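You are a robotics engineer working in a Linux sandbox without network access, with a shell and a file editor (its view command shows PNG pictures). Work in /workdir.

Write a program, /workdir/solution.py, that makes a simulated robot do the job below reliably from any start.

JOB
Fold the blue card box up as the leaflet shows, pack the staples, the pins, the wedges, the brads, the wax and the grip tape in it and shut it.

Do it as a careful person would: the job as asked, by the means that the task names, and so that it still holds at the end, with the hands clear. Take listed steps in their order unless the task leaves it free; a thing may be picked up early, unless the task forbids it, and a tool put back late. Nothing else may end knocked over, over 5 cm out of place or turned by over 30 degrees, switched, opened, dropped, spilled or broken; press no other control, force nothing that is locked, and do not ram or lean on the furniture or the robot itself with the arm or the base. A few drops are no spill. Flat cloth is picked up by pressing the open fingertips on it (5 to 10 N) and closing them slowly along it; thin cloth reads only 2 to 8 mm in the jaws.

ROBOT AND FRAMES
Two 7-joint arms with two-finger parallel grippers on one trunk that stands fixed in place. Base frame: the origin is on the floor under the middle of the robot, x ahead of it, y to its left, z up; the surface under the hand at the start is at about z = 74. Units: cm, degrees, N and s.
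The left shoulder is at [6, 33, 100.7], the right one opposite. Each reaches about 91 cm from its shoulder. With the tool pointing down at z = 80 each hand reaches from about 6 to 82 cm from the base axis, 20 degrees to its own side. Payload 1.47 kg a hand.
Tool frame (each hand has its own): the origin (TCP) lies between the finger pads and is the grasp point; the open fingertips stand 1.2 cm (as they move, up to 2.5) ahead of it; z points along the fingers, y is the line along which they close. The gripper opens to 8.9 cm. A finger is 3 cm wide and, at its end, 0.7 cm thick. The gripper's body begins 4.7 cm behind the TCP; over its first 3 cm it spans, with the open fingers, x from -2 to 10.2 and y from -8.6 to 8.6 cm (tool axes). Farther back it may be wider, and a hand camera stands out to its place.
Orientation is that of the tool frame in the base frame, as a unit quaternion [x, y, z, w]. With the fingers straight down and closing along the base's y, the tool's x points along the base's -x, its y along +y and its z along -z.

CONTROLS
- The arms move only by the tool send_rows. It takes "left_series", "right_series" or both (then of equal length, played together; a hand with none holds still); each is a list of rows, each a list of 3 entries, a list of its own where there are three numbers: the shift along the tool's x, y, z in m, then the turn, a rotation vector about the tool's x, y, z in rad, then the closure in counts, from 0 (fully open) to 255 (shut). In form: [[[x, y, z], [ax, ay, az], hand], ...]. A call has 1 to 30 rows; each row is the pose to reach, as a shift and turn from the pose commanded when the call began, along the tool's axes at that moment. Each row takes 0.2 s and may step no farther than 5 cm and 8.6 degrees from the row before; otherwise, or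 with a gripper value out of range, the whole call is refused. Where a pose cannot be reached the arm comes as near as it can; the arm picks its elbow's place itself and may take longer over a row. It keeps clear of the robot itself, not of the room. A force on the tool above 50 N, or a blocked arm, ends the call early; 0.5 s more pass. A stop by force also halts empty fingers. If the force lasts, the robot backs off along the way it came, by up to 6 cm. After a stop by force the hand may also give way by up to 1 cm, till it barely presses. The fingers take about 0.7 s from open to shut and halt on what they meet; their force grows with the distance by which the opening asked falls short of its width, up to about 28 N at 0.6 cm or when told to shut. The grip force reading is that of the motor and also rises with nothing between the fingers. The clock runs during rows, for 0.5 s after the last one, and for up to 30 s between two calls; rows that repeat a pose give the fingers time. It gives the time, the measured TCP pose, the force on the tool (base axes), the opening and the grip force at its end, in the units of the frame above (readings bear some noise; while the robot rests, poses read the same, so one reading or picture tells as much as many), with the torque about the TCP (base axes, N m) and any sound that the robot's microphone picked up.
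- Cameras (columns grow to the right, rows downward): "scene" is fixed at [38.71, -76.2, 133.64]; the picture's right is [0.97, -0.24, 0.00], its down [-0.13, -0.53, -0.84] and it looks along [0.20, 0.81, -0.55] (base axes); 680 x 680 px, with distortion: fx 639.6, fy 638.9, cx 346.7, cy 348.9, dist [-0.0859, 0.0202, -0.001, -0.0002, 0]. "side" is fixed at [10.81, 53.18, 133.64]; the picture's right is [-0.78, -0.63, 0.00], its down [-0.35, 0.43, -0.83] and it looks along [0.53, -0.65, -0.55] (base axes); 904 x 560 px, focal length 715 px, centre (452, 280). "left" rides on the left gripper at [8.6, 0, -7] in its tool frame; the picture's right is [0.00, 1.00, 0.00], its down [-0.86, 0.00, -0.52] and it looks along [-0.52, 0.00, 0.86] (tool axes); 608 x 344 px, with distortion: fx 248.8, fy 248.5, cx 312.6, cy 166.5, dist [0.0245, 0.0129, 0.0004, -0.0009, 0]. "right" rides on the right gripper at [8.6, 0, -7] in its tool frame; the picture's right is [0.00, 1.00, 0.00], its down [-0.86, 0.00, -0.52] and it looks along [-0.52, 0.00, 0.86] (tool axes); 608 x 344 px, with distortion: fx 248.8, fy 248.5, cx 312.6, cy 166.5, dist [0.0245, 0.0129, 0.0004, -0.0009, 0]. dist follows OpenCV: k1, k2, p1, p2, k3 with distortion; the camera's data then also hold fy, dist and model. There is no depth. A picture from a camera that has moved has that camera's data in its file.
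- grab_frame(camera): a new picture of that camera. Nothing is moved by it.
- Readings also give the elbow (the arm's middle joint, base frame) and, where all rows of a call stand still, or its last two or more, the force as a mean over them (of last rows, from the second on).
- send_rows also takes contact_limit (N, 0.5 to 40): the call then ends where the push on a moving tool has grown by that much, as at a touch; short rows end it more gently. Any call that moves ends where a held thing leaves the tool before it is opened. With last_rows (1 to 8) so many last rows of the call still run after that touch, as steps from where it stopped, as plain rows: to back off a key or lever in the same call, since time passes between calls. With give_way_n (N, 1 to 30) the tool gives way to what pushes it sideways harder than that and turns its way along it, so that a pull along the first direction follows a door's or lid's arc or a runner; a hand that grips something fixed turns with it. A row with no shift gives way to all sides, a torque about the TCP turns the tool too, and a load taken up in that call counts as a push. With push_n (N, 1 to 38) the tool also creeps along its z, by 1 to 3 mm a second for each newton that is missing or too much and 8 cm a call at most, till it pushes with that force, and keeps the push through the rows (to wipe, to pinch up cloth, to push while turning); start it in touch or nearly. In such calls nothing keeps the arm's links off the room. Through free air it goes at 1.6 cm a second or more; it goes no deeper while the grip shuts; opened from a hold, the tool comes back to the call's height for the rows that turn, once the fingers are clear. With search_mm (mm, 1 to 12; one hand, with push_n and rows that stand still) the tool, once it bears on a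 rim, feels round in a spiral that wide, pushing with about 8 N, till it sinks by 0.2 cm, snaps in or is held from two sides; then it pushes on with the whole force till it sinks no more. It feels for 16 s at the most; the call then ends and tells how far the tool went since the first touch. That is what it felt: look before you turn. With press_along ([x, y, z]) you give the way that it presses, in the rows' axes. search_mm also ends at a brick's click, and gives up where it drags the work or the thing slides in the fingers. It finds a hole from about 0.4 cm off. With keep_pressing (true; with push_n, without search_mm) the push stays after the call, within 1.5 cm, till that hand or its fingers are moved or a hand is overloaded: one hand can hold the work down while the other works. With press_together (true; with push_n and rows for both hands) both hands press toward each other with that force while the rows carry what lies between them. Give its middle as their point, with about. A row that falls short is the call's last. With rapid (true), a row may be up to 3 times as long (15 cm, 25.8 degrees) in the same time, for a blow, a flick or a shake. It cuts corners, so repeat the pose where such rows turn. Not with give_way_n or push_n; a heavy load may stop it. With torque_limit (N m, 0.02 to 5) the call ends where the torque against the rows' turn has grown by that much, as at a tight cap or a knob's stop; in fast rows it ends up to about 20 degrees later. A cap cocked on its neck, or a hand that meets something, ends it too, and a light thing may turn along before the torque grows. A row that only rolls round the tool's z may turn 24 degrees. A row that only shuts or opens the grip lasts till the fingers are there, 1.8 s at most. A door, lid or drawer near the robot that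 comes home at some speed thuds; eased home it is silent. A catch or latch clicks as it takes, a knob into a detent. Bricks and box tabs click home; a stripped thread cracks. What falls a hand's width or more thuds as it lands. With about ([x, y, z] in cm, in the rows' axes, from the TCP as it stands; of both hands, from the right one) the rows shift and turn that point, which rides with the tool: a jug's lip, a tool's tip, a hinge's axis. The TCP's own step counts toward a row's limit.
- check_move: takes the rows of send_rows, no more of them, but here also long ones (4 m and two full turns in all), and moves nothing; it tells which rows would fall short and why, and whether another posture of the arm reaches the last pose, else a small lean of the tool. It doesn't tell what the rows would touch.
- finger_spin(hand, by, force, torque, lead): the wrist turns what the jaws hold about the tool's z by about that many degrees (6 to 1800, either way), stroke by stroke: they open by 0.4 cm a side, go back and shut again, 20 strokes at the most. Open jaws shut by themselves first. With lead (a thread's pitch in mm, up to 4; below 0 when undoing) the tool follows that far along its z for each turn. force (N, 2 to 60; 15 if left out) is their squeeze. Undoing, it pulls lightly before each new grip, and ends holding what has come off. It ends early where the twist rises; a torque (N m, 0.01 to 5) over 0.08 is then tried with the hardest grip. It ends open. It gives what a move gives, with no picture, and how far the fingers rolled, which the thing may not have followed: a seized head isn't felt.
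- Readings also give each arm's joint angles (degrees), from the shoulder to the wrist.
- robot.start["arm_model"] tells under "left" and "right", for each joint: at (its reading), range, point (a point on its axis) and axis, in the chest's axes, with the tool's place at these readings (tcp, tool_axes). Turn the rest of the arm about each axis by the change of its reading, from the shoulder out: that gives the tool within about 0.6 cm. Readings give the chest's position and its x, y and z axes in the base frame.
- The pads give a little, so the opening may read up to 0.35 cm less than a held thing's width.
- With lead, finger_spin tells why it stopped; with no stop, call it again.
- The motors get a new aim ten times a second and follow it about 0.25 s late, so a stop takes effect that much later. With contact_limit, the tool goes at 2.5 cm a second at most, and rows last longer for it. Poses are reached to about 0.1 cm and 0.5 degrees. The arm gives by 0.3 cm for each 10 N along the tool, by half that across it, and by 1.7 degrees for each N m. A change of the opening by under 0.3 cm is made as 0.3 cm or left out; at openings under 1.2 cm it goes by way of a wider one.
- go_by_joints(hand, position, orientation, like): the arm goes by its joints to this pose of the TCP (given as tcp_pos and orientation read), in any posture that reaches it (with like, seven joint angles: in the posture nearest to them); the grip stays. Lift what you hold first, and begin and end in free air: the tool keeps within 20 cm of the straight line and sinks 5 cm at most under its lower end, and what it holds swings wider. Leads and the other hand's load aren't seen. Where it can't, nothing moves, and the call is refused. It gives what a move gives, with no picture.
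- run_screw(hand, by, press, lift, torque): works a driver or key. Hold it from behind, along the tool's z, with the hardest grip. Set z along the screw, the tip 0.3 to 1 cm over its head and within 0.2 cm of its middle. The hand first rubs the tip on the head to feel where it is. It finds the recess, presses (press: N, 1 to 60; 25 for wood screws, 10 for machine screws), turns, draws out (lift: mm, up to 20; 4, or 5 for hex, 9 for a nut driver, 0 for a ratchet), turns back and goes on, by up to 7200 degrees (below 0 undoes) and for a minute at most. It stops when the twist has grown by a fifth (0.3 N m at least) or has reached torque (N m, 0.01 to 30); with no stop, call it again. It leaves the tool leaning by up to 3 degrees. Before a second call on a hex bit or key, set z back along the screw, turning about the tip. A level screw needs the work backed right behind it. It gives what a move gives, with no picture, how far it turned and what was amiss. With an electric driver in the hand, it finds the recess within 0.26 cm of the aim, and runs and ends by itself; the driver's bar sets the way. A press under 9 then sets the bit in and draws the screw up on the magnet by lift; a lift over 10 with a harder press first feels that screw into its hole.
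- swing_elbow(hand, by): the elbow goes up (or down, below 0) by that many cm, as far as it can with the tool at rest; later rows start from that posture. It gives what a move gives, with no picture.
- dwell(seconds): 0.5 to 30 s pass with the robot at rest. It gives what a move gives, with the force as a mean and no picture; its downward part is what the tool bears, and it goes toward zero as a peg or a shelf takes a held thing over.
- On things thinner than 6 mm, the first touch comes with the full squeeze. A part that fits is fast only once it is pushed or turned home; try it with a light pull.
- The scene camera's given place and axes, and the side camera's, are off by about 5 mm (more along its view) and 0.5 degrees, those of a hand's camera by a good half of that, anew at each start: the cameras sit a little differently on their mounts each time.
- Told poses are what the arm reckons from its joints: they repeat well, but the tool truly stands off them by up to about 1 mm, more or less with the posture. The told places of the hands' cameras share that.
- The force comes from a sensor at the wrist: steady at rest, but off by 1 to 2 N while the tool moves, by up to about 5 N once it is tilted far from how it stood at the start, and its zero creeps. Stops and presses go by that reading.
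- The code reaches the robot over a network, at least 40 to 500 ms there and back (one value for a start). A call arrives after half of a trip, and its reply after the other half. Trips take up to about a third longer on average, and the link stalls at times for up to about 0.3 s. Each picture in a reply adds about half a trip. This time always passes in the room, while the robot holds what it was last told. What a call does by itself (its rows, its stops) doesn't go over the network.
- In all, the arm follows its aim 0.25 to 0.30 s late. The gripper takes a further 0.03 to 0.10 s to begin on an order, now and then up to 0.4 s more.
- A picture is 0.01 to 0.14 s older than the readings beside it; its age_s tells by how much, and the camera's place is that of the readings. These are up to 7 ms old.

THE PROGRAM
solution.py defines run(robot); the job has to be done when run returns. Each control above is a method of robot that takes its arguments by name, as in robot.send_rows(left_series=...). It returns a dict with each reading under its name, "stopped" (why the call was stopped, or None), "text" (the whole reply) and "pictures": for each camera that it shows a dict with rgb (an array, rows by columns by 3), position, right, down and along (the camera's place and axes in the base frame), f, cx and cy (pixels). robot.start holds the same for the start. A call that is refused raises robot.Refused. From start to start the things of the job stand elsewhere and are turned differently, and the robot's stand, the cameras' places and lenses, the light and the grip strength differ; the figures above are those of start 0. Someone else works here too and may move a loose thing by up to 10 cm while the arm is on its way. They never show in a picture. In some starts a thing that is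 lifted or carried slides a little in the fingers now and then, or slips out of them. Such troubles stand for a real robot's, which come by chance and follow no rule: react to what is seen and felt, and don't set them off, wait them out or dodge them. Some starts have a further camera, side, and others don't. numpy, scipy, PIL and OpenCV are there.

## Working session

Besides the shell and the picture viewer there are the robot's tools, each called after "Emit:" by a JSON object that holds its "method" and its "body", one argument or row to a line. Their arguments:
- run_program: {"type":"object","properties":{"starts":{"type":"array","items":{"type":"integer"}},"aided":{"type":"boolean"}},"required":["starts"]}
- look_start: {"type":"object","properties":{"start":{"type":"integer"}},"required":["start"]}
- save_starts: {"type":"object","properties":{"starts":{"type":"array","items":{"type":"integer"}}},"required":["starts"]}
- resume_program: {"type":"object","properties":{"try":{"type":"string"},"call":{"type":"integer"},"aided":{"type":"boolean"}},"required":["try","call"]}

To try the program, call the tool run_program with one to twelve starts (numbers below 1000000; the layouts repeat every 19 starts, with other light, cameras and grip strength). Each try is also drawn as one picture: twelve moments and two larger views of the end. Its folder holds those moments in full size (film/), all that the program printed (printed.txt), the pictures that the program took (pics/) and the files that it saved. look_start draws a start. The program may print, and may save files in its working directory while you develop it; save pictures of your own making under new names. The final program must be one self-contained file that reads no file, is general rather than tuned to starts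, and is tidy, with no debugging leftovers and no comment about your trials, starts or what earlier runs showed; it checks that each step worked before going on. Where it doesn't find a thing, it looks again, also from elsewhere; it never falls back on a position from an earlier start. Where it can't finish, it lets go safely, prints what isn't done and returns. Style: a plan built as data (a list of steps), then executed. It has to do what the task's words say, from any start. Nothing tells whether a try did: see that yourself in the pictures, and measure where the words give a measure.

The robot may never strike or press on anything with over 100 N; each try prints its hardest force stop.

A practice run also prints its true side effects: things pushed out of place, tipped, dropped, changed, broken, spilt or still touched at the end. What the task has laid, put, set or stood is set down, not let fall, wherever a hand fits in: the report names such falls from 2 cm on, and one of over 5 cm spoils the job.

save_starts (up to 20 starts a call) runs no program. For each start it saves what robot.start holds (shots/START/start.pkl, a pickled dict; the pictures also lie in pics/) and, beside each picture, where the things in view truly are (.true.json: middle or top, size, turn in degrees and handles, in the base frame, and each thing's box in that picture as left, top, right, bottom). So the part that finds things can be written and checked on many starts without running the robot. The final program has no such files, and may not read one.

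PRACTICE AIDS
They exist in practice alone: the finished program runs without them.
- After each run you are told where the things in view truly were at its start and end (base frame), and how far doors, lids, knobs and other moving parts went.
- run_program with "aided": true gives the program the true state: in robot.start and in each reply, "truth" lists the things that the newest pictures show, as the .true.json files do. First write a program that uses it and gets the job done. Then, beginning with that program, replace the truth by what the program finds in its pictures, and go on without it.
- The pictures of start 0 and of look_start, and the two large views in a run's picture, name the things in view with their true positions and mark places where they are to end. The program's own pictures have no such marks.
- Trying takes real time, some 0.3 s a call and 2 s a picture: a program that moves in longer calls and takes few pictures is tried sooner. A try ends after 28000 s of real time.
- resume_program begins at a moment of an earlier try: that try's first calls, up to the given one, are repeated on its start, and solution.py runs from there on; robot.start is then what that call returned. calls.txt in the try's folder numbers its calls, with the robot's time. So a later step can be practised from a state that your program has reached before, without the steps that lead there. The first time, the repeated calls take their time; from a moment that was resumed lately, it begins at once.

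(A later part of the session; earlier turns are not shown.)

View /tmp/m.png

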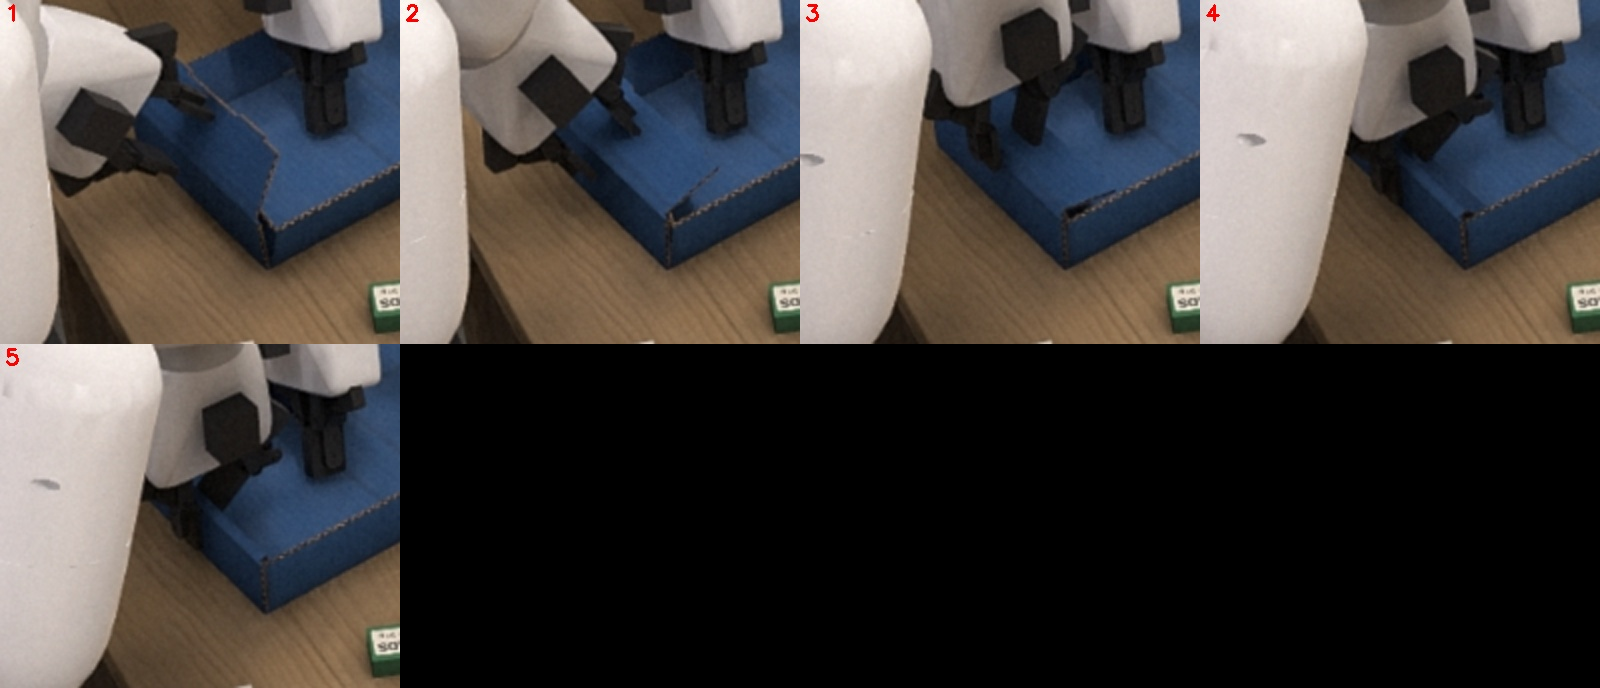

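```bash
cd /workdir && wc -l src/*.py && cat src/a_base.py src/b_rig.py
```

```text
   69 src/a_base.py
  181 src/b_rig.py
  191 src/c_card.py
   80 src/d_things.py
  173 src/e_job.py
  261 src/f_fold.py
  230 src/g_pack.py
 1185 total
"""Fold the blue card box as its leaflet shows, pack six things in it and shut it.

Lengths are in cm, angles in degrees, forces in N.  Most places are given in the box's frame:
the origin is on the table under the middle of its floor, u points to the lid, v to the left
and w up.  A side is 1 (left) or -1 (right), for the hands as for the flaps.
"""
import math
import re
from collections import namedtuple

import cv2
import numpy as np
from scipy.ndimage import map_coordinates
from scipy.spatial.transform import Rotation

TABLE = 74.0
LEFT, RIGHT = 1, -1
NAME = {LEFT: 'left', RIGHT: 'right'}
X, Y, Z = np.eye(3)


class Failed(Exception):
    """A step did not go as it should."""


# ---------------------------------------------------------------------------- geometry

def unit(vector):
    return vector / np.linalg.norm(vector, axis=-1, keepdims=True)


def cos_sin(angle):
    return math.cos(math.radians(angle)), math.sin(math.radians(angle))


def rot(axis, angle):
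    c, s = cos_sin(angle)
    x, y, z = axis
    return c * np.eye(3) + s * np.array([[0, -z, y], [z, 0, -x], [-y, x, 0]]) + (1 - c) * np.outer(axis, axis)


def rotvec(matrix):
    return Rotation.from_matrix(matrix).as_rotvec()


def from_rotvec(vector):
    return Rotation.from_rotvec(vector).as_matrix()


def lean(turn, du=0, dv=0):
    """The tool orientation `turn` with the wrist leant toward +u and +v by these angles."""
    return rot(Y, du) @ rot(X, -dv) @ turn


# The tool pointing down, named after where its camera stands.
NEAR = np.diag([-1.0, 1.0, -1.0])
FAR = rot(Z, 180) @ NEAR
OUT = {side: rot(Z, -90 * side) @ NEAR for side in NAME}


def swing_and_yaw(turn):
    """Splits a tool orientation into a lean (rotation vector) and a yaw from NEAR."""
    axis = np.cross(-Z, turn[:, 2])
    size = np.linalg.norm(axis)
    swing = axis * math.atan2(size, -turn[2, 2]) / max(size, 1e-9)
    upright = from_rotvec(swing).T @ turn @ NEAR
    return swing, math.degrees(math.atan2(upright[1, 0], upright[0, 0]))


# ---------------------------------------------------------------------------- the arms

# A pose to pass through.  `at` is a point of the fingertips: on the gripping face of `finger`
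# (+1 or -1 along the tool's y; 0 is between the two), `edge` cm across it along the tool's x.
Key = namedtuple('Key', 'at turn width finger edge', defaults=(0.0, 0, 0.0))

WIDTHS = (0, 0.6, 1.2, 1.87, 2.6, 3.69, 4.68, 5.8, 6.81, 7.88, 8.89)
COUNTS = (255, 238, 220, 200, 180, 150, 120, 90, 60, 30, 0)


def fingertip(width, finger=0, edge=0.0):
    """A fingertip point in the tool's frame; the fingers move forward as they close."""
    return np.array([edge, finger * width / 2, math.sqrt(5.5 ** 2 - (width / 2 - 0.9) ** 2) - 3.0])


class Arms:
    """Moves the two hands along keys given in a frame that lies on the table."""

    def __init__(self, robot):
        self.robot = robot
        self.reply = robot.start
        self.origin, self.axes = np.array([45.0, 0.0, TABLE]), np.eye(3)
        self.aim = {side: (*self.pose(side), self.width(side)) for side in NAME}
        self.shoulder = {side: np.array(robot.start['chest position']) + [6, 33 * side, 0] for side in NAME}

    def read(self, side, what):
        return np.array(self.reply[f'{NAME[side]}_{what}'], float)

    def pose(self, side):
        return self.read(side, 'tcp_pos'), Rotation.from_quat(self.read(side, 'orientation')).as_matrix()

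    def width(self, side):
        return float(self.read(side, 'gripper_width'))

    def force(self, side):
        steady = f'{NAME[side]}_mean force' in self.reply
        return self.read(side, 'mean force' if steady else 'contact_force') @ self.axes

    def local(self, point):
        return (point - self.origin) @ self.axes

    def tip(self, side, finger=0, edge=0.0):
        """Where the fingertips are measured to be."""
        place, turn = self.pose(side)
        return self.local(place + turn @ fingertip(self.width(side), finger, edge))

    def key(self, side, finger=0, edge=0.0):
        """The key that the hand was last told."""
        place, turn, width = self.aim[side]
        return Key(self.local(place + turn @ fingertip(width, finger, edge)), self.axes.T @ turn, width, finger, edge)

    def tool(self, key):
        turn = self.axes @ key.turn
        return self.origin + self.axes @ key.at - turn @ fingertip(*key[2:]), turn, key.width

    def spare_reach(self, side, key):
        """How far the arm is from being stretched at this key."""
        place, turn, _ = self.tool(key)
        x, y, z = (self.shoulder[side] - place) @ turn
        return 64.9 - math.hypot(math.hypot(x, y) - 7.6, z + 24.7)

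    def bearing(self, side, key):
        """The direction from the shoulder to the wrist at this key."""
        place, turn, _ = self.tool(key)
        x, y, _ = place - 24.7 * turn[:, 2] - self.shoulder[side]
        return math.degrees(math.atan2(y, x))

    def wrist_roll(self, side, key):
        """The last joint's angle at this key, roughly; it ends near 175 either way."""
        return (swing_and_yaw(self.axes @ key.turn)[1] - self.bearing(side, key)) % 360 - 180

    def ease(self, side, key):
        """How far the arm is at this key from being stretched, doubled up or twisted to its end, in cm or so."""
        spare = self.spare_reach(side, key)
        return min(spare, (54 - spare) / 3, (195 - abs(self.wrist_roll(side, key))) / 5)

    def share_out(self, first, second):
        """The hand for the keys that `first` gives for a side, while the other hand takes those of `second`."""
        return max(NAME, key=lambda s: min(self.ease(side, key) for side, keys in ((s, first), (-s, second)) for key in keys(side)))

    def leg(self, side, start, end, step, turn):
        """Tool poses from one key to the next; a wide turn goes the way that the wrist can."""
        (swing0, yaw0), (swing1, yaw1) = swing_and_yaw(start.turn), swing_and_yaw(end.turn)
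        roll = (yaw1 - yaw0 + 180) % 360 - 180
        if abs(roll) > 20:
            roll += 360 * round((self.wrist_roll(side, end) - self.wrist_roll(side, start) - roll) / 360)

        def between(t):
            return self.tool(end._replace(
                at=start.at + t * (np.array(end.at) - start.at), width=start.width + t * (end.width - start.width),
                turn=from_rotvec(swing0 + t * (swing1 - swing0)) @ rot(Z, yaw0 + t * roll) @ NEAR))

        (place0, turn0, _), (place1, turn1, _) = between(0.45), between(0.55)
        way = max(np.linalg.norm(end.at - start.at), 10 * np.linalg.norm(place1 - place0))
        count = math.ceil(max(1, way / step, 10 * math.degrees(np.linalg.norm(rotvec(turn0.T @ turn1))) / turn))
        return [between((k + 1) / count) for k in range(count)]

    def move(self, goals, step=1.0, turn=7.5, rest=0, **limits):
        """Takes each hand of `goals` through its keys, `step` cm a row at most, then rests some rows."""
        paths = {}
        for side, keys in goals.items():
            paths[side], (place, turned, width) = [], self.aim[side]
            for key in [keys] if isinstance(keys, Key) else keys:
                if self.spare_reach(side, key) < 0.5:
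                    raise Failed(f'the {NAME[side]} arm does not reach far enough')
                at = self.local(place + turned @ fingertip(width, key.finger, key.edge))
                paths[side] += self.leg(side, Key(at, self.axes.T @ turned, width, *key[3:]), key, step, turn)
                place, turned, width = paths[side][-1]
        length = max(map(len, paths.values())) + rest
        return self.play({side: path + path[-1:] * (length - len(path)) for side, path in paths.items()}, limits)

    def travel(self, goals, rest=0):
        self.move(goals, step=3.5, rest=rest)

    def play(self, paths, limits):
        """Sends the paths as rows.  Tells whether a touch ended them early."""
        done, length = 0, len(next(iter(paths.values())))
        while done < length:
            series = {}
            for side, path in paths.items():
                place, turn, _ = self.aim[side]
                series[f'{NAME[side]}_series'] = [
                    [((p - place) @ turn / 100).tolist(), rotvec(turn.T @ r).tolist(), round(np.interp(w, WIDTHS, COUNTS))]
                    for p, r, w in path[done:done + 30]]
            self.reply = self.robot.send_rows(**series, **limits)
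            stop = self.reply['stopped'] or next((key for key in self.reply if 'out of reach' in key), '')
            if not stop:
                done = min(done + 30, length)
                self.aim.update({side: path[done - 1] for side, path in paths.items()})
                continue
            row = re.search(r'row (\d+)', stop)
            done += int(row.group(1)) - 1 if row else 0
            wanted = dict(self.aim)
            wanted.update({side: path[done] for side, path in paths.items()})
            for side in NAME if 'measured one' in stop else paths:
                self.aim[side] = (*self.pose(side), wanted[side][2])
            if 'left the tool' in stop:
                self.move({side: Key(self.local(p + r @ fingertip(w)), self.axes.T @ r, w) for side, (p, r, w) in wanted.items()})
                done += 1
            elif limits and self.reply['stopped'] and 'measured one' not in stop:
                return True
            else:
                raise Failed(stop)
        return False

    def shift(self, side, by, **how):
        key = self.key(side)
        return self.move({side: key._replace(at=key.at + by)}, **how)

    def bear(self, side, force, lowest):
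        """Lowers a hand that hangs free until it presses with `force`, but not below w = `lowest`."""
        free = self.force(side)[2]
        for _ in range(10):
            missing, room = force + free - self.force(side)[2], self.key(side).at[2] - lowest
            if missing < 0.2 * force or room < 0.02:
                break
            self.shift(side, -Z * min(room, max(0.12, missing / 26)), step=0.3, rest=3)
        return missing < 0.5 * force

    def grip(self, side, width, rest=4):
        """Sets the opening with the fingertips kept in place, and returns what it then reads."""
        self.move({side: self.key(side)._replace(width=width)}, step=0.5, rest=rest)
        return self.width(side)

    def wound(self, side):
        """Whether the upper arm's joints have crept far round against each other."""
        first, _, third, *_ = self.read(side, 'joint angles')
        return abs(first + side * self.bearing(side, self.key(side)) - third) > 130

    def unwind(self, side, key):
        """Goes to a key in free air, if it can by the joints, which brings the elbow up again."""
        place, turn, width = self.tool(key._replace(width=self.aim[side][2]))
        posture = [-side * self.bearing(side, key), 0, 0, 125, 0, 50, side * self.wrist_roll(side, key)]
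        try:
            self.reply = self.robot.go_by_joints(hand=NAME[side], position=place.tolist(), like=posture,
                                                 orientation=Rotation.from_matrix(turn).as_quat().tolist())
        except self.robot.Refused:
            return self.travel({side: key})
        self.aim[side] = (*self.pose(side), width) if self.reply['stopped'] else (place, turn, width)
        if self.reply['stopped']:
            raise Failed(self.reply['stopped'])
```

```bash
cd /workdir && cat src/c_card.py
```

```text
# ---------------------------------------------------------------------------- pictures

class View:
    """One picture.  `mount` corrects its camera's place (cm) and turn (degrees), in the camera's axes."""

    def __init__(self, picture, camera):
        self.camera, self.picture = camera, picture
        self.rgb = np.asarray(picture['rgb'], np.float32)
        red, _, blue = np.moveaxis(self.rgb, 2, 0)
        self.blueness = blue - red
        self.dark = self.rgb.max(2) < 62
        is_blue = self.blueness > 0.18 * (blue + red) + 6
        self.evidence = np.where(is_blue, 1, np.where(self.dark, 0, -1)).astype(np.float32)
        self.remount(np.zeros(6))

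    def remount(self, mount):
        axes = np.array([self.picture[name] for name in ('right', 'down', 'along')]).T
        self.eye = self.picture['position'] + axes @ mount[:3]
        self.axes = axes @ from_rotvec(np.radians(mount[3:]))

    def project(self, points):
        """Pixels of points of the base frame; those behind the camera come to lie far outside."""
        x, y, z = np.moveaxis((points - self.eye) @ self.axes, -1, 0)
        x, y = x / np.maximum(z, 0.5), y / np.maximum(z, 0.5)
        k1, k2, p1, p2, _ = self.picture.get('dist', np.zeros(5))
        r2 = np.minimum(x * x + y * y, 2.5)
        gain = 1 + r2 * (k1 + r2 * k2) + 2 * np.clip(p1 * y + p2 * x, -0.01, 0.01)
        return np.stack([self.picture['cx'] + self.picture['f'] * (x * gain + p2 * r2),
                         self.picture['cy'] + self.picture.get('fy', self.picture['f']) * (y * gain + p1 * r2)], -1)

    def cover(self, outlines):
        mask = np.zeros(self.dark.shape, np.uint8)
        for outline in outlines:
            cv2.fillPoly(mask, [np.round(outline * 8).astype(np.int32)], 1, shift=3)
        return mask


def sample(image, pixels, outside=0.0):
    """The picture's values at these pixels, interpolated."""
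    return map_coordinates(image, [pixels[..., 1], pixels[..., 0]], np.float32, order=1, cval=outside)


# ---------------------------------------------------------------------------- the card

def both_sides(*corners):
    return [*corners, *((u, -v) for u, v in reversed(corners))]


# The flat blank: each panel's parent, a point and the axis of its crease, and its outline.
PANELS = {
    'floor': (None, (0, 0), Y, both_sides((-6.9, 8.65), (6.9, 8.65))),
    'front wall': ('floor', (-6.9, 0), Y, both_sides((-11.7, 8.6), (-6.9, 8.6))),
    'wall top': ('front wall', (-11.7, 0), Y, both_sides((-12.33, 8.3), (-11.7, 8.3))),
    'inner wall': ('wall top', (-12.33, 0), Y, both_sides(
        (-16.8, 2.9), (-17.15, 2.9), (-17.15, 6.4), (-16.8, 6.4), (-16.8, 8.05), (-12.33, 8.05))),
    'back wall': ('floor', (6.9, 0), -Y, both_sides((6.9, 8.6), (11.7, 8.6))),
    'lid': ('back wall', (11.7, 0), -Y, both_sides((11.7, 8.15), (24.45, 8.15))),
    'tuck': ('lid', (24.45, 0), -Y, both_sides((24.45, 7.6), (28.3, 6.5))),
}
for _side, _name in NAME.items():
    for _part, _parent, _crease, _axis, _outline in (
            ('side', 'floor', (0, 8.65), X * _side, [(-6.6, 8.65), (-6.6, 13.35), (6.6, 13.35), (6.6, 8.65)]),
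            ('front ear', f'{_name} side', (-6.6, 0), Y,
             [(-6.6, 8.9), (-12.45, 8.9), (-12.45, 12.1), (-10.5, 13.15), (-6.6, 13.15)]),
            ('back ear', f'{_name} side', (6.6, 0), -Y,
             [(6.6, 8.9), (12.05, 8.9), (12.05, 12.1), (10.1, 13.15), (6.6, 13.15)]),
            ('wing', 'lid', (0, 8.15), X * _side,
             [(12.4, 8.15), (12.8, 9.5), (14.3, 10.95), (16.7, 12.1), (22.2, 12.1), (23.7, 8.15)])):
        PANELS[f'{_name} {_part}'] = (_parent, np.multiply(_crease, (1, _side)), _axis, np.multiply(_outline, (1, _side)))
CREASES = list(PANELS)[1:]


def along_outline(corners, step=0.6):
    """Points along an outline, each followed by one a little farther on."""
    corners, points = np.array(corners, float), []
    for start, end in zip(corners, np.roll(corners, -1, 0)):
        for t in np.linspace(0, 1, math.ceil(np.linalg.norm(end - start) / step), endpoint=False):
            points += [start + t * (end - start), start + t * (end - start) + 0.1 * unit(end - start)]
    return np.pad(points, ((0, 0), (0, 1)))


RIMS = {name: along_outline(panel[3]) for name, panel in PANELS.items()}


def panel_frames(state):
    """The turn and shift that take each panel from the flat blank to the base frame."""
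    frames = {'floor': (rot(Z, state['yaw']), np.array([state['x'], state['y'], TABLE + 0.15]))}
    for name in CREASES:
        parent, crease, axis, _ = PANELS[name]
        (turn, shift), fold, pivot = frames[parent], rot(axis, state[name]), np.array([*crease, 0.0])
        frames[name] = (turn @ fold, shift + turn @ (pivot - fold @ pivot))
    return frames


def outlines(frames, view):
    """The pixels of the panels' rims, on the faces that the camera sees."""
    faces = [RIMS[name] @ turn.T + shift + turn[:, 2] * math.copysign(0.15, (view.eye - shift) @ turn[:, 2])
             for name, (turn, shift) in frames.items()]
    return np.split(view.project(np.vstack(faces)), np.cumsum([len(face) for face in faces[:-1]]))


def find_edges(frames, view, reach):
    """Pairs points of the model's silhouette with the blue's edge, at most `reach` pixels across.

    Returns their numbers, their outward directions, the edge's pixels and how many were sought.
    """
    rims = outlines(frames, view)
    mask, pixels = view.cover(rims), np.vstack(rims)
    at, normal = pixels[::2], unit((pixels[1::2] - pixels[::2]) @ [[0, 1], [-1, 0]] + 1e-9)
    normal *= np.where(sample(mask, at + 3 * normal) > 0.5, -1, 1)[:, None]
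    inner, close, outer = (sample(mask, at + k * normal, 0.5) for k in (-3, 1.7, 6))
    hidden = sample(view.evidence, at - 4 * normal) == 0
    numbers = np.flatnonzero((inner > 0.9) & (close < 0.4) & (outer < 0.1) & ~hidden)
    at, normal, steps = at[numbers], normal[numbers], np.arange(-reach, reach + 0.1, 0.25)

    def line(image, shift):
        return sample(image, at[:, None] + (steps + shift)[:, None] * normal[:, None])

    drop = line(view.blueness, -1.2) - line(view.blueness, 1.2)
    drop *= (line(view.evidence, -2.5) > 0.5) & (line(view.evidence, 5) < -0.5)
    best = np.argmax(drop * (1 - 0.3 * (steps / reach) ** 2), 1)
    found = (drop[np.arange(len(best)), best] > 15) & (np.abs(steps[best]) < reach)
    return 2 * numbers[found], normal[found], (at + steps[best][:, None] * normal)[found], len(numbers)


class Card:
    """Where the box is and how far each crease is folded, as the pictures show it."""

    def __init__(self):
        self.state = {'x': 45.0, 'y': 0.0, 'yaw': 0.0, **dict.fromkeys(CREASES, 0.0)}
        self.mounts = {camera: np.zeros(6) for camera in (*NAME.values(), 'scene')}

    def search(self, views, span, swing):
        """Tries places all round the present one, and keeps the one that lies most on blue."""
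        frames = panel_frames({**self.state, 'x': 0, 'y': 0, 'yaw': 0})
        points = np.vstack([(0.75 * RIMS[name] + 0.25 * RIMS[name].mean(0))[::14] @ turn.T + shift
                            for name, (turn, shift) in frames.items()])
        steps = np.arange(-span, span + 0.1, 1.2)
        places = np.array([[self.state['x'] + x, self.state['y'] + y, 0] for x in steps for y in steps])
        yaws = self.state['yaw'] + np.arange(-swing, swing + 0.1, 5)
        scores = np.array([sum(sample(view.evidence, view.project(places[:, None] + points @ rot(Z, yaw).T)).sum(1)
                               for view in views) for yaw in yaws])
        i, j = np.unravel_index(scores.argmax(), scores.shape)
        self.state.update(x=places[j, 0], y=places[j, 1], yaw=yaws[i])

    def agreement(self, views, **changes):
        frames = panel_frames({**self.state, **changes})
        return sum(cv2.sumElems(view.evidence * view.cover(outlines(frames, view)))[0] for view in views)

    def scan(self, views, crease):
        """Sets a crease to the angle whose silhouette agrees best; where many do, near the present one."""
        present = self.state[crease]
        self.state[crease] = max(range(0, 121, 6), key=lambda angle: (
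            self.agreement(views, **{crease: angle}) - 2 * abs(angle - present)))

    def fit(self, views, loose=(), calibrate=False):
        """Fits the place, the `loose` creases and maybe the cameras' mounts to the blue's edges.

        Returns the share of the silhouette that then lies on such an edge.
        """
        names = ['x', 'y', 'yaw', *loose]
        start = np.array([*(self.state[name] for name in names), *np.concatenate(list(self.mounts.values()))])
        slack = np.array([3, 3, 10] + [12] * len(loose) + [0.2, 0.2, 0.5, 0.2, 0.2, 0.2] * 2 + [0.5] * 6)
        free = len(start) if calibrate else len(names)

        def apply(values):
            self.state.update(zip(names, values))
            self.mounts = dict(zip(self.mounts, values[len(names):].reshape(-1, 6)))
            for view in views:
                view.remount(self.mounts[view.camera])
            return panel_frames(self.state)

        def misses(values):
            frames = apply(values)
            return np.concatenate([((np.vstack(outlines(frames, view))[numbers] - edge) * normal).sum(1)
                                   for view, (numbers, normal, edge, _) in zip(views, pairs)])

        values = start.copy()
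        for reach in (16, 12, 8, 6, 4, 3):
            frames = apply(values)
            pairs = [find_edges(frames, view, reach) for view in views]
            miss = misses(values)
            slope = np.array([(misses(values + 0.01 * d) - miss) / 0.01 for d in np.eye(len(start))[:free]]).T
            change, hold = np.zeros(free), 4 / slack[:free] ** 2
            for _ in range(8):
                weighted = slope.T / (1 + ((miss + slope @ change) / (reach / 4)) ** 2) ** 2
                change = -np.linalg.solve(weighted @ slope + np.diag(hold), weighted @ miss + hold * (values - start)[:free])
            values[:free] += change
        return np.sum(np.abs(misses(values)) < 1.8) / max(40, sum(pair[3] for pair in pairs))
```

```bash
cd /workdir && cat src/e_job.py src/f_fold.py
```

```text
# ---------------------------------------------------------------------------- looking and holding

LOCKED_FRONT = ('left side', 'right side', 'left front ear', 'right front ear', 'front wall', 'wall top', 'inner wall')


def watching(side, out=14):
    """Where a hand waits, with its camera on the box."""
    return Key([3, out * side, 17], lean(OUT[side], dv=12 * side))


def raised(key, w):
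    return key._replace(at=[*key.at[:2], w])


def on_front_wall(side, w, width, tilt=0):
    """Fingers astride the front wall; `tilt` tips the box up about that wall's foot."""
    c, s = cos_sin(tilt)
    return Key([-7.05 + 0.45 * c - w * s, 3.5 * side, 0.45 * s + w * c], lean(OUT[side], du=-tilt), width)


def on_lid_edge(side, width, angle=90):
    """Fingers astride the top of the lid, which stands at this angle to the table."""
    swing = rot(Y, 90 - angle)
    return Key([6.9, 0, 0.15] + swing @ [0, 4.8 * side, 16.25], swing @ lean(OUT[side], dv=30 * side), width)


class Job:
    """What the steps share: the arms, what has been seen and what is being held."""

    def __init__(self, robot):
        self.robot, self.arms, self.card = robot, Arms(robot), Card()
        self.things = {name: [] for name in THINGS}  # Sightings, the likeliest first.
        self.packed = []
        self.lid_hand = None  # The hand that holds the lid upright.
        self.way_back = None  # The hand that carries a thing, and the keys that set it down again.

    def view(self, camera):
        view = View(self.robot.grab_frame(camera=camera)['pictures'][camera], camera)
        view.remount(self.card.mounts[camera])
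        return view

    def views(self, sides=NAME):
        return [self.view(camera) for camera in (*(NAME[side] for side in sides), 'scene')]

    def loose(self):
        """The creases that have been folded and may still swing."""
        locked = LOCKED_FRONT if self.card.state['front wall'] == 90 else ()
        return [name for name in CREASES if self.card.state[name] > 3 and name not in locked]

    def settle(self):
        """Lays the arms' frame on the box as last seen, and tells how far that moved it."""
        state, arms = self.card.state, self.arms
        corner = arms.origin + arms.axes @ (10 * X)
        before, arms.origin, arms.axes = arms.origin, np.array([state['x'], state['y'], TABLE]), rot(Z, state['yaw'])
        return max(np.linalg.norm(arms.origin - before), np.linalg.norm(arms.origin + arms.axes @ (10 * X) - corner))

    def look(self, creases=()):
        """Stands the free hands back and measures the box; `creases` may have any angle."""
        card, free = self.card, [side for side in NAME if side != self.lid_hand]
        for attempt in range(4):
            posts = {side: raised(watching(side, 14 + 3 * (attempt // 2)), 17 + 6 * (attempt // 2)) for side in free}
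            self.arms.travel({side: [post._replace(turn=self.arms.key(side).turn), post] for side, post in posts.items()}, rest=2)
            for side, post in posts.items():
                if self.arms.wound(side):
                    aloft = post._replace(at=[0, 22 * side, 38])
                    self.arms.travel({side: aloft})
                    self.robot.swing_elbow(hand=NAME[side], by=30)
                    self.arms.unwind(side, aloft)
                    self.arms.travel({side: post}, rest=2)
            views, before = self.views(free), dict(card.state)
            for span in (0, 13):
                card.state = dict(before)
                if span:
                    card.search(views, span, 40)
                card.fit(views, [name for name in self.loose() if name not in creases])
                for crease in creases:
                    card.scan(views, crease)
                if card.fit(views, self.loose()) > 0.55:
                    if self.lid_hand or self.settle() < 2.5:
                        return views
                    break
            else:
                card.state = before
        raise Failed('the box cannot be made out')

    def check(self, folds):
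        """Looks whether creases are as `folds` says: their likely angle, and the least and most that will do."""
        self.card.state.update({crease: likely for crease, (likely, _, _) in folds.items()})
        self.look(folds)
        for crease, (_, least, most) in folds.items():
            if not least <= self.card.state[crease] <= most:
                raise Failed(f'the {crease} is at {self.card.state[crease]:.0f} degrees')

    def glance(self, sides=NAME):
        """Makes sure from where the hands are that the box is still where they are going."""
        before = dict(self.card.state)
        views = self.views(sides)
        clear = self.card.fit(views) > 0.22
        moved = max(abs(self.card.state[name] - before[name]) / limit for name, limit in (('x', 0.5), ('y', 0.5), ('yaw', 2)))
        self.card.state = before
        if moved > 1 or not clear:
            raise Failed('the box has been moved')
        return views

    def approach(self, keys):
        """Brings the hands over the box one by one, and down to keys just short of it."""
        for side, key in keys.items():
            self.arms.unwind(side, raised(key, 14))
        if self.arms.move(keys, step=2, rest=3, contact_limit=8):
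            raise Failed('something is in the way')
        self.glance()

    def hold_down(self, side, force):
        """Presses the box on the table, and returns a function that lets the frame follow that hand."""
        arms = self.arms
        if not arms.bear(side, force, -1.4):
            raise Failed('the box is not under the hand')
        offset = arms.origin - arms.pose(side)[0]

        def follow():
            arms.origin = np.array([*(arms.pose(side)[0] + offset)[:2], TABLE])
        return follow

    def pinch(self, side, key, thickness):
        """Closes the fingers on card of this thickness."""
        self.arms.move({side: key}, step=1.5)
        if abs(self.arms.grip(side, 0) - thickness) > 0.25 + 0.1 * thickness:
            raise Failed('the fingers have not closed on the card')

    def lift_off(self, *sides):
        """Opens what is shut on card and takes the hands straight up."""
        for side in sides:
            if self.arms.aim[side][2] < 0.5 and self.arms.width(side) > 0.2:
                self.arms.grip(side, 4, rest=3)
        keys = {side: self.arms.key(side) for side in sides}
        self.arms.move({side: [raised(key, key.at[2] + 2), raised(key, max(12, key.at[2] + 2))] for side, key in keys.items()}, step=2)

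    def let_go(self):
        """Sets down what is carried and draws both hands out of the work, along their fingers."""
        arms = self.arms
        if self.way_back:
            (side, keys), self.way_back = self.way_back, None
            arms.move({side: [raised(arms.key(side), keys[0].at[2]), *keys]}, step=2, contact_limit=6)
            arms.grip(side, arms.aim[side][2] + 1.2)
        if self.lid_hand:
            # Let go of upright, the lid would spring back and shove the light tray away.
            side, self.lid_hand = self.lid_hand, None
            if arms.aim[side][2] < 0.5 and np.linalg.norm(arms.key(side).at - on_lid_edge(side, 0).at) < 1:
                arms.move({side: [on_lid_edge(side, 0, angle) for angle in range(85, 54, -5)]})
            self.card.state.update({'back wall': 43, 'lid': 0})
        for side in sorted(NAME, key=lambda side: -arms.tip(side)[2]):
            if arms.aim[side][2] < 0.5 and arms.width(side) > 0.2:
                arms.grip(side, 4, rest=3)
            key = arms.key(side)
            if abs(key.at[1]) < 13 or key.at[2] < 15:
                key = key._replace(at=key.at - 7 * key.turn[:, 2])
                arms.move({side: [key, raised(key, max(key.at[2], 19))]}, step=1.5)

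    def note_things(self, views):
        """Keeps what the hands' pictures show of the things that are not yet packed."""
        seen = [(view, sightings(view)) for view in views if view.camera != 'scene']
        for name in THINGS:
            places = [(place.doubt + np.linalg.norm(place.at - view.eye) / 100, place) for view, found in seen
                      for place in found[name] if np.linalg.norm(place.at - self.arms.origin) < 50]
            if places:
                self.things[name] = [place for _, place in sorted(places, key=lambda pair: pair[0])]

    def room(self, points):
        """How far these points on the table are from the nearest of the things."""
        places = [self.arms.local(found[0].at)[:2] for found in self.things.values() if found]
        return min((np.linalg.norm(place - point) - 2.5 for place in places for point in points), default=99)


# ---------------------------------------------------------------------------- folding

def find_blank(job):
    """Finds the flat blank and the things, and learns from it how the cameras sit on their mounts."""
    arms, card = job.arms, job.card
    sets = [[View(picture, camera) for camera, picture in job.robot.start['pictures'].items() if camera in card.mounts]]
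    for side in sorted(NAME, key=lambda side: side * arms.tip(side)[1]):
        arms.unwind(side, Key([-3, 24 * side, 28], FAR))
    for u, v in ((1, 0), (-8, 10), (6, -10)):
        arms.travel({side: Key([u, v + 14 * side, 30], lean(FAR, du=-31)) for side in NAME}, rest=2)
        sets.append(job.views())
        card.search(sets[-1], 20, 60)
        if card.fit(sets[-1]) > 0.25:
            break
    else:
        raise Failed('the blank is not to be seen')
    job.settle()
    for keys in ({side: Key([0, 15 * side, 19], lean(FAR, du=-25)) for side in NAME}, {side: watching(side) for side in NAME}):
        arms.travel(keys, rest=2)
        sets.append(job.views())
    card.search(sets[-1], 13, 40)
    card.fit(sets[-1])
    now, still = dict(card.state), []
    for views in sets:
        if card.fit(views) > 0.25 and math.hypot(card.state['x'] - now['x'], card.state['y'] - now['y']) < 1.5:
            still += views
        card.state = dict(now)
    if min(card.fit(still, calibrate=True) for _ in range(2)) < 0.5:
        raise Failed('the blank cannot be made out')
    job.settle()
    job.note_things(still)


def fold_side(job, s):
    """One hand holds the floor down; the other peels the side up by its edge, then bends it far over."""
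    arms, upright, slanted = job.arms, lean(FAR, dv=6 * s), lean(FAR, dv=30 * s)
    u = max(np.arange(-4, 4.1, 0.5), key=lambda u: min(1, job.room([(u - 1.5, 15 * s), (u + 1.5, 15 * s), (u, 16 * s)])) - 0.01 * abs(u))
    flat = job.card.state[f'{NAME[s]} side'] < 10

    def finger(v, w, turn=slanted):
        return Key([u, v * s, w], turn, 5, -s)

    def swung(angle, radius, turn=slanted, behind=0.15):
        c, si = cos_sin(angle)
        return finger(8.65 + radius * c + behind * si, radius * si + behind * (1 - c) + 0.05, turn)

    job.approach({s: finger(13.9, 1.0, upright if flat else slanted), -s: Key([u, 0.5 * s, 1.5], lean(FAR, dv=-40 * s))})
    job.hold_down(-s, 28)
    if flat:
        if not arms.bear(s, 4, -0.5):
            raise Failed('the table is not felt beside the blank')
        arms.shift(s, [0, -1.3 * s, 0], step=0.3, rest=2)
        arms.move({s: [swung(angle, 3.95, upright, 0) for angle in range(5, 46, 5)]}, rest=1)
        arms.move({s: [swung(40, 5, upright, 0), swung(25, 5.5, upright, 0)]}, step=0.6)
    arms.move({s: [finger(14, 0.45), finger(12.6, 0.7), finger(11.3, 1.6),
                   *(swung(angle, 3.5) for angle in (*range(50, 131, 10), 135))]}, step=0.6, rest=2)
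    job.robot.dwell(seconds=15)
    arms.move({s: [*(swung(angle, 3.5) for angle in (120, 100, 80, 60)), finger(13, 4), finger(13, 8)]})
    job.lift_off(s, -s)


def fold_ear(job, s, end):
    """Pushes the ear at the front (-1) or back (1) end round and pinches it against its side."""
    arms = job.arms
    gap = 3.05 if end < 0 else 2.35

    def fingers(u, inner, outer, w=1.1):
        return Key([end * u, inner * s, w], FAR, outer - inner, s)

    if end < 0:
        job.approach({s: fingers(12.4, 11.5, 13, 2.3), -s: Key([9.3, -3 * s, 1.3], FAR, 6)})
        job.hold_down(-s, 20)
    else:
        job.approach({s: fingers(12.4, 11.5, 13, 2.3), -s: on_front_wall(-s, 6.5, 4)})
        job.pinch(-s, on_front_wall(-s, 1.5, 4), 0.95)
    arms.move({s: [fingers(12.4, 9.9, 11.5, 1.6), fingers(11.9, 7.5, 11), fingers(10.3, 5.9, 10.5), fingers(8.1, 4.8, 10.5),
                   fingers(6.5, 4.7, 10.3), fingers(5, 4.7, 9.2), fingers(2.2, 4.9, 8.9)]}, step=0.6, rest=1)
    arms.move({s: fingers(2.2, 8.85 - gap, 8.85)}, step=0.5, rest=8)
    arms.move({s: [fingers(3, 4.5, 10), fingers(4.5, 2, 10), fingers(4.5, 2, 10, 3)]}, step=0.7)
    job.lift_off(s)
    arms.travel({s: raised(fingers(4.5, 12, 14), 14)})
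    job.lift_off(-s)


def across(side, u, w, slant, width, finger):
    """The near (-1) or the far (1) finger of a hand that closes along u and leans toward the robot."""
    return Key([u, 0, w], lean(OUT[-side], du=-slant), width, -finger * side)


def floor_holder(side):
    return Key([5, 0.5 * side, 1.7], lean(FAR, du=12, dv=20 * side))


def wall_folder(job):
    return job.arms.share_out(lambda side: [across(side, -15, 7, 45, 4, 1)], lambda side: [floor_holder(side)])


def fold_front_wall(job):
    """Curls the inner wall up by its edge, which lets a finger under it to push the wall up."""
    arms, s = job.arms, wall_folder(job)

    def edge(angle, radius):
        c, si = cos_sin(angle)
        return across(s, -11.75 - radius * c, 0.05 + radius * si, 6, 5, -1)

    def under(u, w):
        return across(s, u, w, 35, 5, -1)

    def face(angle, radius=3.6):
        c, si = cos_sin(angle)
        return under(-6.9 - radius * c - 0.15 * si, 0.15 + radius * si - 0.15 * c)

    job.approach({s: raised(edge(0, 5.55), 1.0), -s: floor_holder(-s)})
    follow = job.hold_down(-s, 20)
    if not arms.bear(s, 4, -0.45):
        # The edge is at the table's own: with the card drawn out over that, the finger has room.
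        arms.shift(s, [-1.5, 0, 0.2])
        arms.shift(-s, [-1.5, 0, 0], step=0.3, rest=3)
    follow()
    arms.move({s: raised(edge(0, 4.55), arms.key(s, s).at[2])}, step=0.3, rest=2)
    arms.move({s: [edge(angle, 4.55 + angle / 300) for angle in range(5, 76, 5)]}, rest=1)
    arms.move({s: [edge(62, 5.2), edge(45, 5.6), edge(28, 6.2), under(-17.8, 0.5)]}, step=0.6)
    follow()
    arms.move({s: [under(-12.3, 0.5), under(-11.5, 0.9), face(25, 4.2), face(40, 3.8), *map(face, range(55, 96, 10))]}, step=0.5, rest=3)
    arms.move({s: [face(70), face(45), under(-12, 2.5), under(-15, 4), under(-16, 10)]})
    job.lift_off(s, -s)


def fold_inner_wall(job):
    """Rolls the inner wall over the ears, pinches it upright and presses its tabs into their slots."""
    arms, s = job.arms, wall_folder(job)
    job.approach({s: across(s, -15, 6.9, 45, 4, 1), -s: floor_holder(-s)})
    follow = job.hold_down(-s, 20)
    follow()
    arms.move({s: [across(s, u, w, 45, 4, 1) for u, w in ((-12.5, 6.9), (-10.3, 8), (-8, 8.5), (-5.9, 8.3))]}, step=0.5, rest=1)
    for keys in (((-4.6, 6.9, 40, 3.9), (-4.2, 5.4, 27, 3.7)), ((-4.2, 4, 12, 3.1), (-4.3, 2.9, 0, 2.8)),
                 ((-2.9, 1.5, 0, 4.2), (-2.9, 0.7, 0, 4.2)), ((-4.5, 0.7, 0, 2.6), (-5.5, 0.7, 0, 1.6))):
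        follow()
        arms.move({s: [across(s, *key, 1) for key in keys]}, step=0.35, rest=2)
    job.pinch(s, across(s, -6.6, 0.7, 0, 1.6, 0), 0.95)
    arms.grip(s, 1.3)
    arms.grip(s, 4)
    arms.move({s: [across(s, -6.6, 8, 0, 4, 0), across(s, -6.5, 8, 0, 0, 0), across(s, -6.5, 5.8, 0, 0, 0)]}, step=1.5, rest=4)
    pressed = arms.bear(s, 32, 3.4)
    job.lift_off(s, -s)
    if not pressed:
        raise Failed('the front wall is not under the fingers')


def behind_lid(angle, up, v, behind, tilt=0):
    """A point behind the straight back wall and lid at this angle to the table, `up` cm from their crease."""
    (c, s), (ct, st) = cos_sin(angle), cos_sin(tilt)
    return np.array([-7.05 + 13.95 * ct - 0.15 * st + (up + 4.8) * c + behind * s, v,
                     13.95 * st + 0.15 * ct + (up + 4.8) * s - behind * c])


def raise_lid(job, s):
    """The other hand tips the box up by its front, so that hand s gets under the lid and swings it up."""
    arms, state = job.arms, job.card.state
    rest, tilt = state['back wall'], 18 if state['back wall'] < 18 else 0
    v = s * (6.2 + 3.95 * max(0, cos_sin(state[f'{NAME[s]} wing'])[0]))

    def finger(angle, behind, slant, width, tilt=0, v=v):
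        return Key(behind_lid(angle, 6.5, v, behind, tilt), lean(OUT[s], dv=slant * s), width, s, -1.5)

    job.approach({-s: on_front_wall(-s, 6.5, 4)})
    job.pinch(-s, on_front_wall(-s, 1.5, 4), 0.95)
    start = finger(rest + tilt, 3.3, 40, 7, tilt)
    arms.travel({-s: [on_front_wall(-s, 1.5, 0, t) for t in np.linspace(0, tilt, 7)],
                 s: [watching(s, 17), start._replace(at=[start.at[0], 17 * s, 14])]})
    arms.move({s: [start._replace(at=start.at + [0, 4.5 * s, 0]), start]}, rest=1)
    shares = np.linspace(0, 1, 12)
    arms.move({-s: [on_front_wall(-s, 1.5, 0, tilt * (1 - t)) for t in shares],
               s: [finger(50 * t + (rest + tilt) * (1 - t), 2.5 - 1.3 * t, 40 + 10 * t, 7, tilt * (1 - t)) for t in shares]}, step=3, rest=1)
    arms.move({s: [finger(50 + 47 * t, 1.2 - 1.05 * t, 50, 7 - 2.2 * t) for t in shares]}, rest=8)
    arms.move({s: [Key([7, v - 0.65 * s, 14.5], lean(OUT[s], dv=40 * s), 4.8, s, -1.5),
                   Key([7, 7.5 * s, 17], lean(OUT[s], dv=30 * s), 4.8, s, -1.5),
                   Key([7, 4.8 * s, 16.4], lean(OUT[s], dv=30 * s), 4.8, s)]}, rest=1)
    arms.move({s: on_lid_edge(s, 0)._replace(finger=s)}, step=0.3, rest=6)
    job.pinch(s, on_lid_edge(s, 0), 0.4)
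    job.lid_hand = s
    job.lift_off(-s)


def leave_lid(job, s):
    job.arms.grip(s, 4, rest=3)
    job.arms.move({s: [on_lid_edge(s, 4)._replace(at=at) for at in ([6.9, 9 * s, 23.5], [6.9, 15 * s, 22])]}, step=2)


def hold_lid(job, s):
    """Sees to it that hand s is the one that holds the lid upright."""
    if job.lid_hand is None:
        raise_lid(job, s)
    elif job.lid_hand != s:
        job.arms.travel({s: [on_lid_edge(s, 4)._replace(at=at) for at in ([6.9, 15 * s, 22], [6.9, 9 * s, 23.5])]})
        job.pinch(s, on_lid_edge(s, 4), 0.4)
        job.lid_hand = s
        leave_lid(job, -s)


def fold_back_wall(job):
    hold_lid(job, job.lid_hand or job.arms.share_out(
        lambda side: [Key([18, 10 * side, 2], lean(OUT[side], dv=40 * side))], lambda side: [on_front_wall(side, 1.5, 0, 18)]))


def fold_wing(job, s):
    """Sweeps a wing in and pinches it against the lid, which the other hand holds."""
    arms = job.arms
    hold_lid(job, -s)
    turn = lean(OUT[s], dv=60 * s)

    def finger(u, v, width, w=12.45):
        return Key([u, v * s, w], turn, width, -s, -1.5)

    def swept(angle):
        c, si = cos_sin(angle)
        radius, behind = np.interp(angle, (80, 110), (3, 3.5)), 0.7 * abs(c) - 0.45
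        return finger(6.9 - radius * si + behind * c, 8.15 + radius * c + behind * si, 0)

    arms.travel({s: [finger(4, 16, 0, 17.5), finger(10, 15, 0), finger(10, 11.15, 0)]})
    arms.move({s: [*map(swept, range(0, 136, 9))]}, step=0.5, rest=2)
    arms.move({s: [*map(swept, (110, 90, 70)), finger(4, 11.5, 0), finger(4.1, 11.5, 3.6)]}, rest=3)
    arms.move({s: [finger(4.1, 7.5, 3.6), finger(4.2, 6.5, 3.1), finger(4.4, 4.3, 2.7), finger(5.55, 4.3, 1.5)]}, step=0.4, rest=8)
    arms.move({s: [finger(3.5, 4.3, 4), finger(1.5, 5.5, 6.5)]}, step=0.6, rest=1)
    arms.move({s: finger(1.5, 14, 6.5, 16.5)}, step=2)


def fold_wings(job):
    """Folds the wing beside the free hand, then the other one."""
    first = -(job.lid_hand or LEFT)
    for s in (first, -first):
        wing = f'{NAME[s]} wing'
        if job.card.state[wing] < 70:
            fold_wing(job, s)
            job.check({wing: (91, 70, 180)})


def fold_tuck(job):
    """Takes the tuck in the fingers and turns it over while the lid sinks back."""
    arms = job.arms

    def on_tuck(angle, fold, width=0, out=1.5, finger=0, side=None):
        swing, side = rot(Y, 90 - angle - fold), side or s
        return Key(behind_lid(angle, 12.75, 0, 0) + swing @ [0, 3.5 * side, out], swing @ lean(OUT[side], dv=30 * side), width, finger)

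    s = arms.share_out(lambda side: [on_tuck(36, 105, side=side)], lambda side: [on_front_wall(side, 1.5, 0)])
    hold_lid(job, s)
    arms.travel({-s: [on_front_wall(-s, 16, 4)._replace(at=[-6.6, -10 * s, 16]), on_front_wall(-s, 7, 4)]})
    job.pinch(-s, on_front_wall(-s, 1.5, 4), 0.95)
    arms.move({s: [on_lid_edge(s, 1.8)._replace(finger=s), on_tuck(90, 0, 1.8, finger=s)]}, step=0.5, rest=1)
    arms.move({s: on_tuck(90, 0)}, step=0.4, rest=4)
    job.pinch(s, on_tuck(90, 0), 0.4)
    arms.move({s: [on_tuck(90 - 54 * t, 105 * t) for t in np.linspace(0, 1, 16)]}, rest=2)
    arms.move({s: [on_tuck(36 + 10 * t, 105 - 45 * t) for t in np.linspace(0, 1, 6)]}, rest=1)
    arms.grip(s, 4, rest=3)
    job.lid_hand = None
    away = on_tuck(46, 60, 4, 7)
    arms.move({s: [away, away._replace(at=[12, 17 * s, 22])]}, step=1.5)
    job.lift_off(-s)
```

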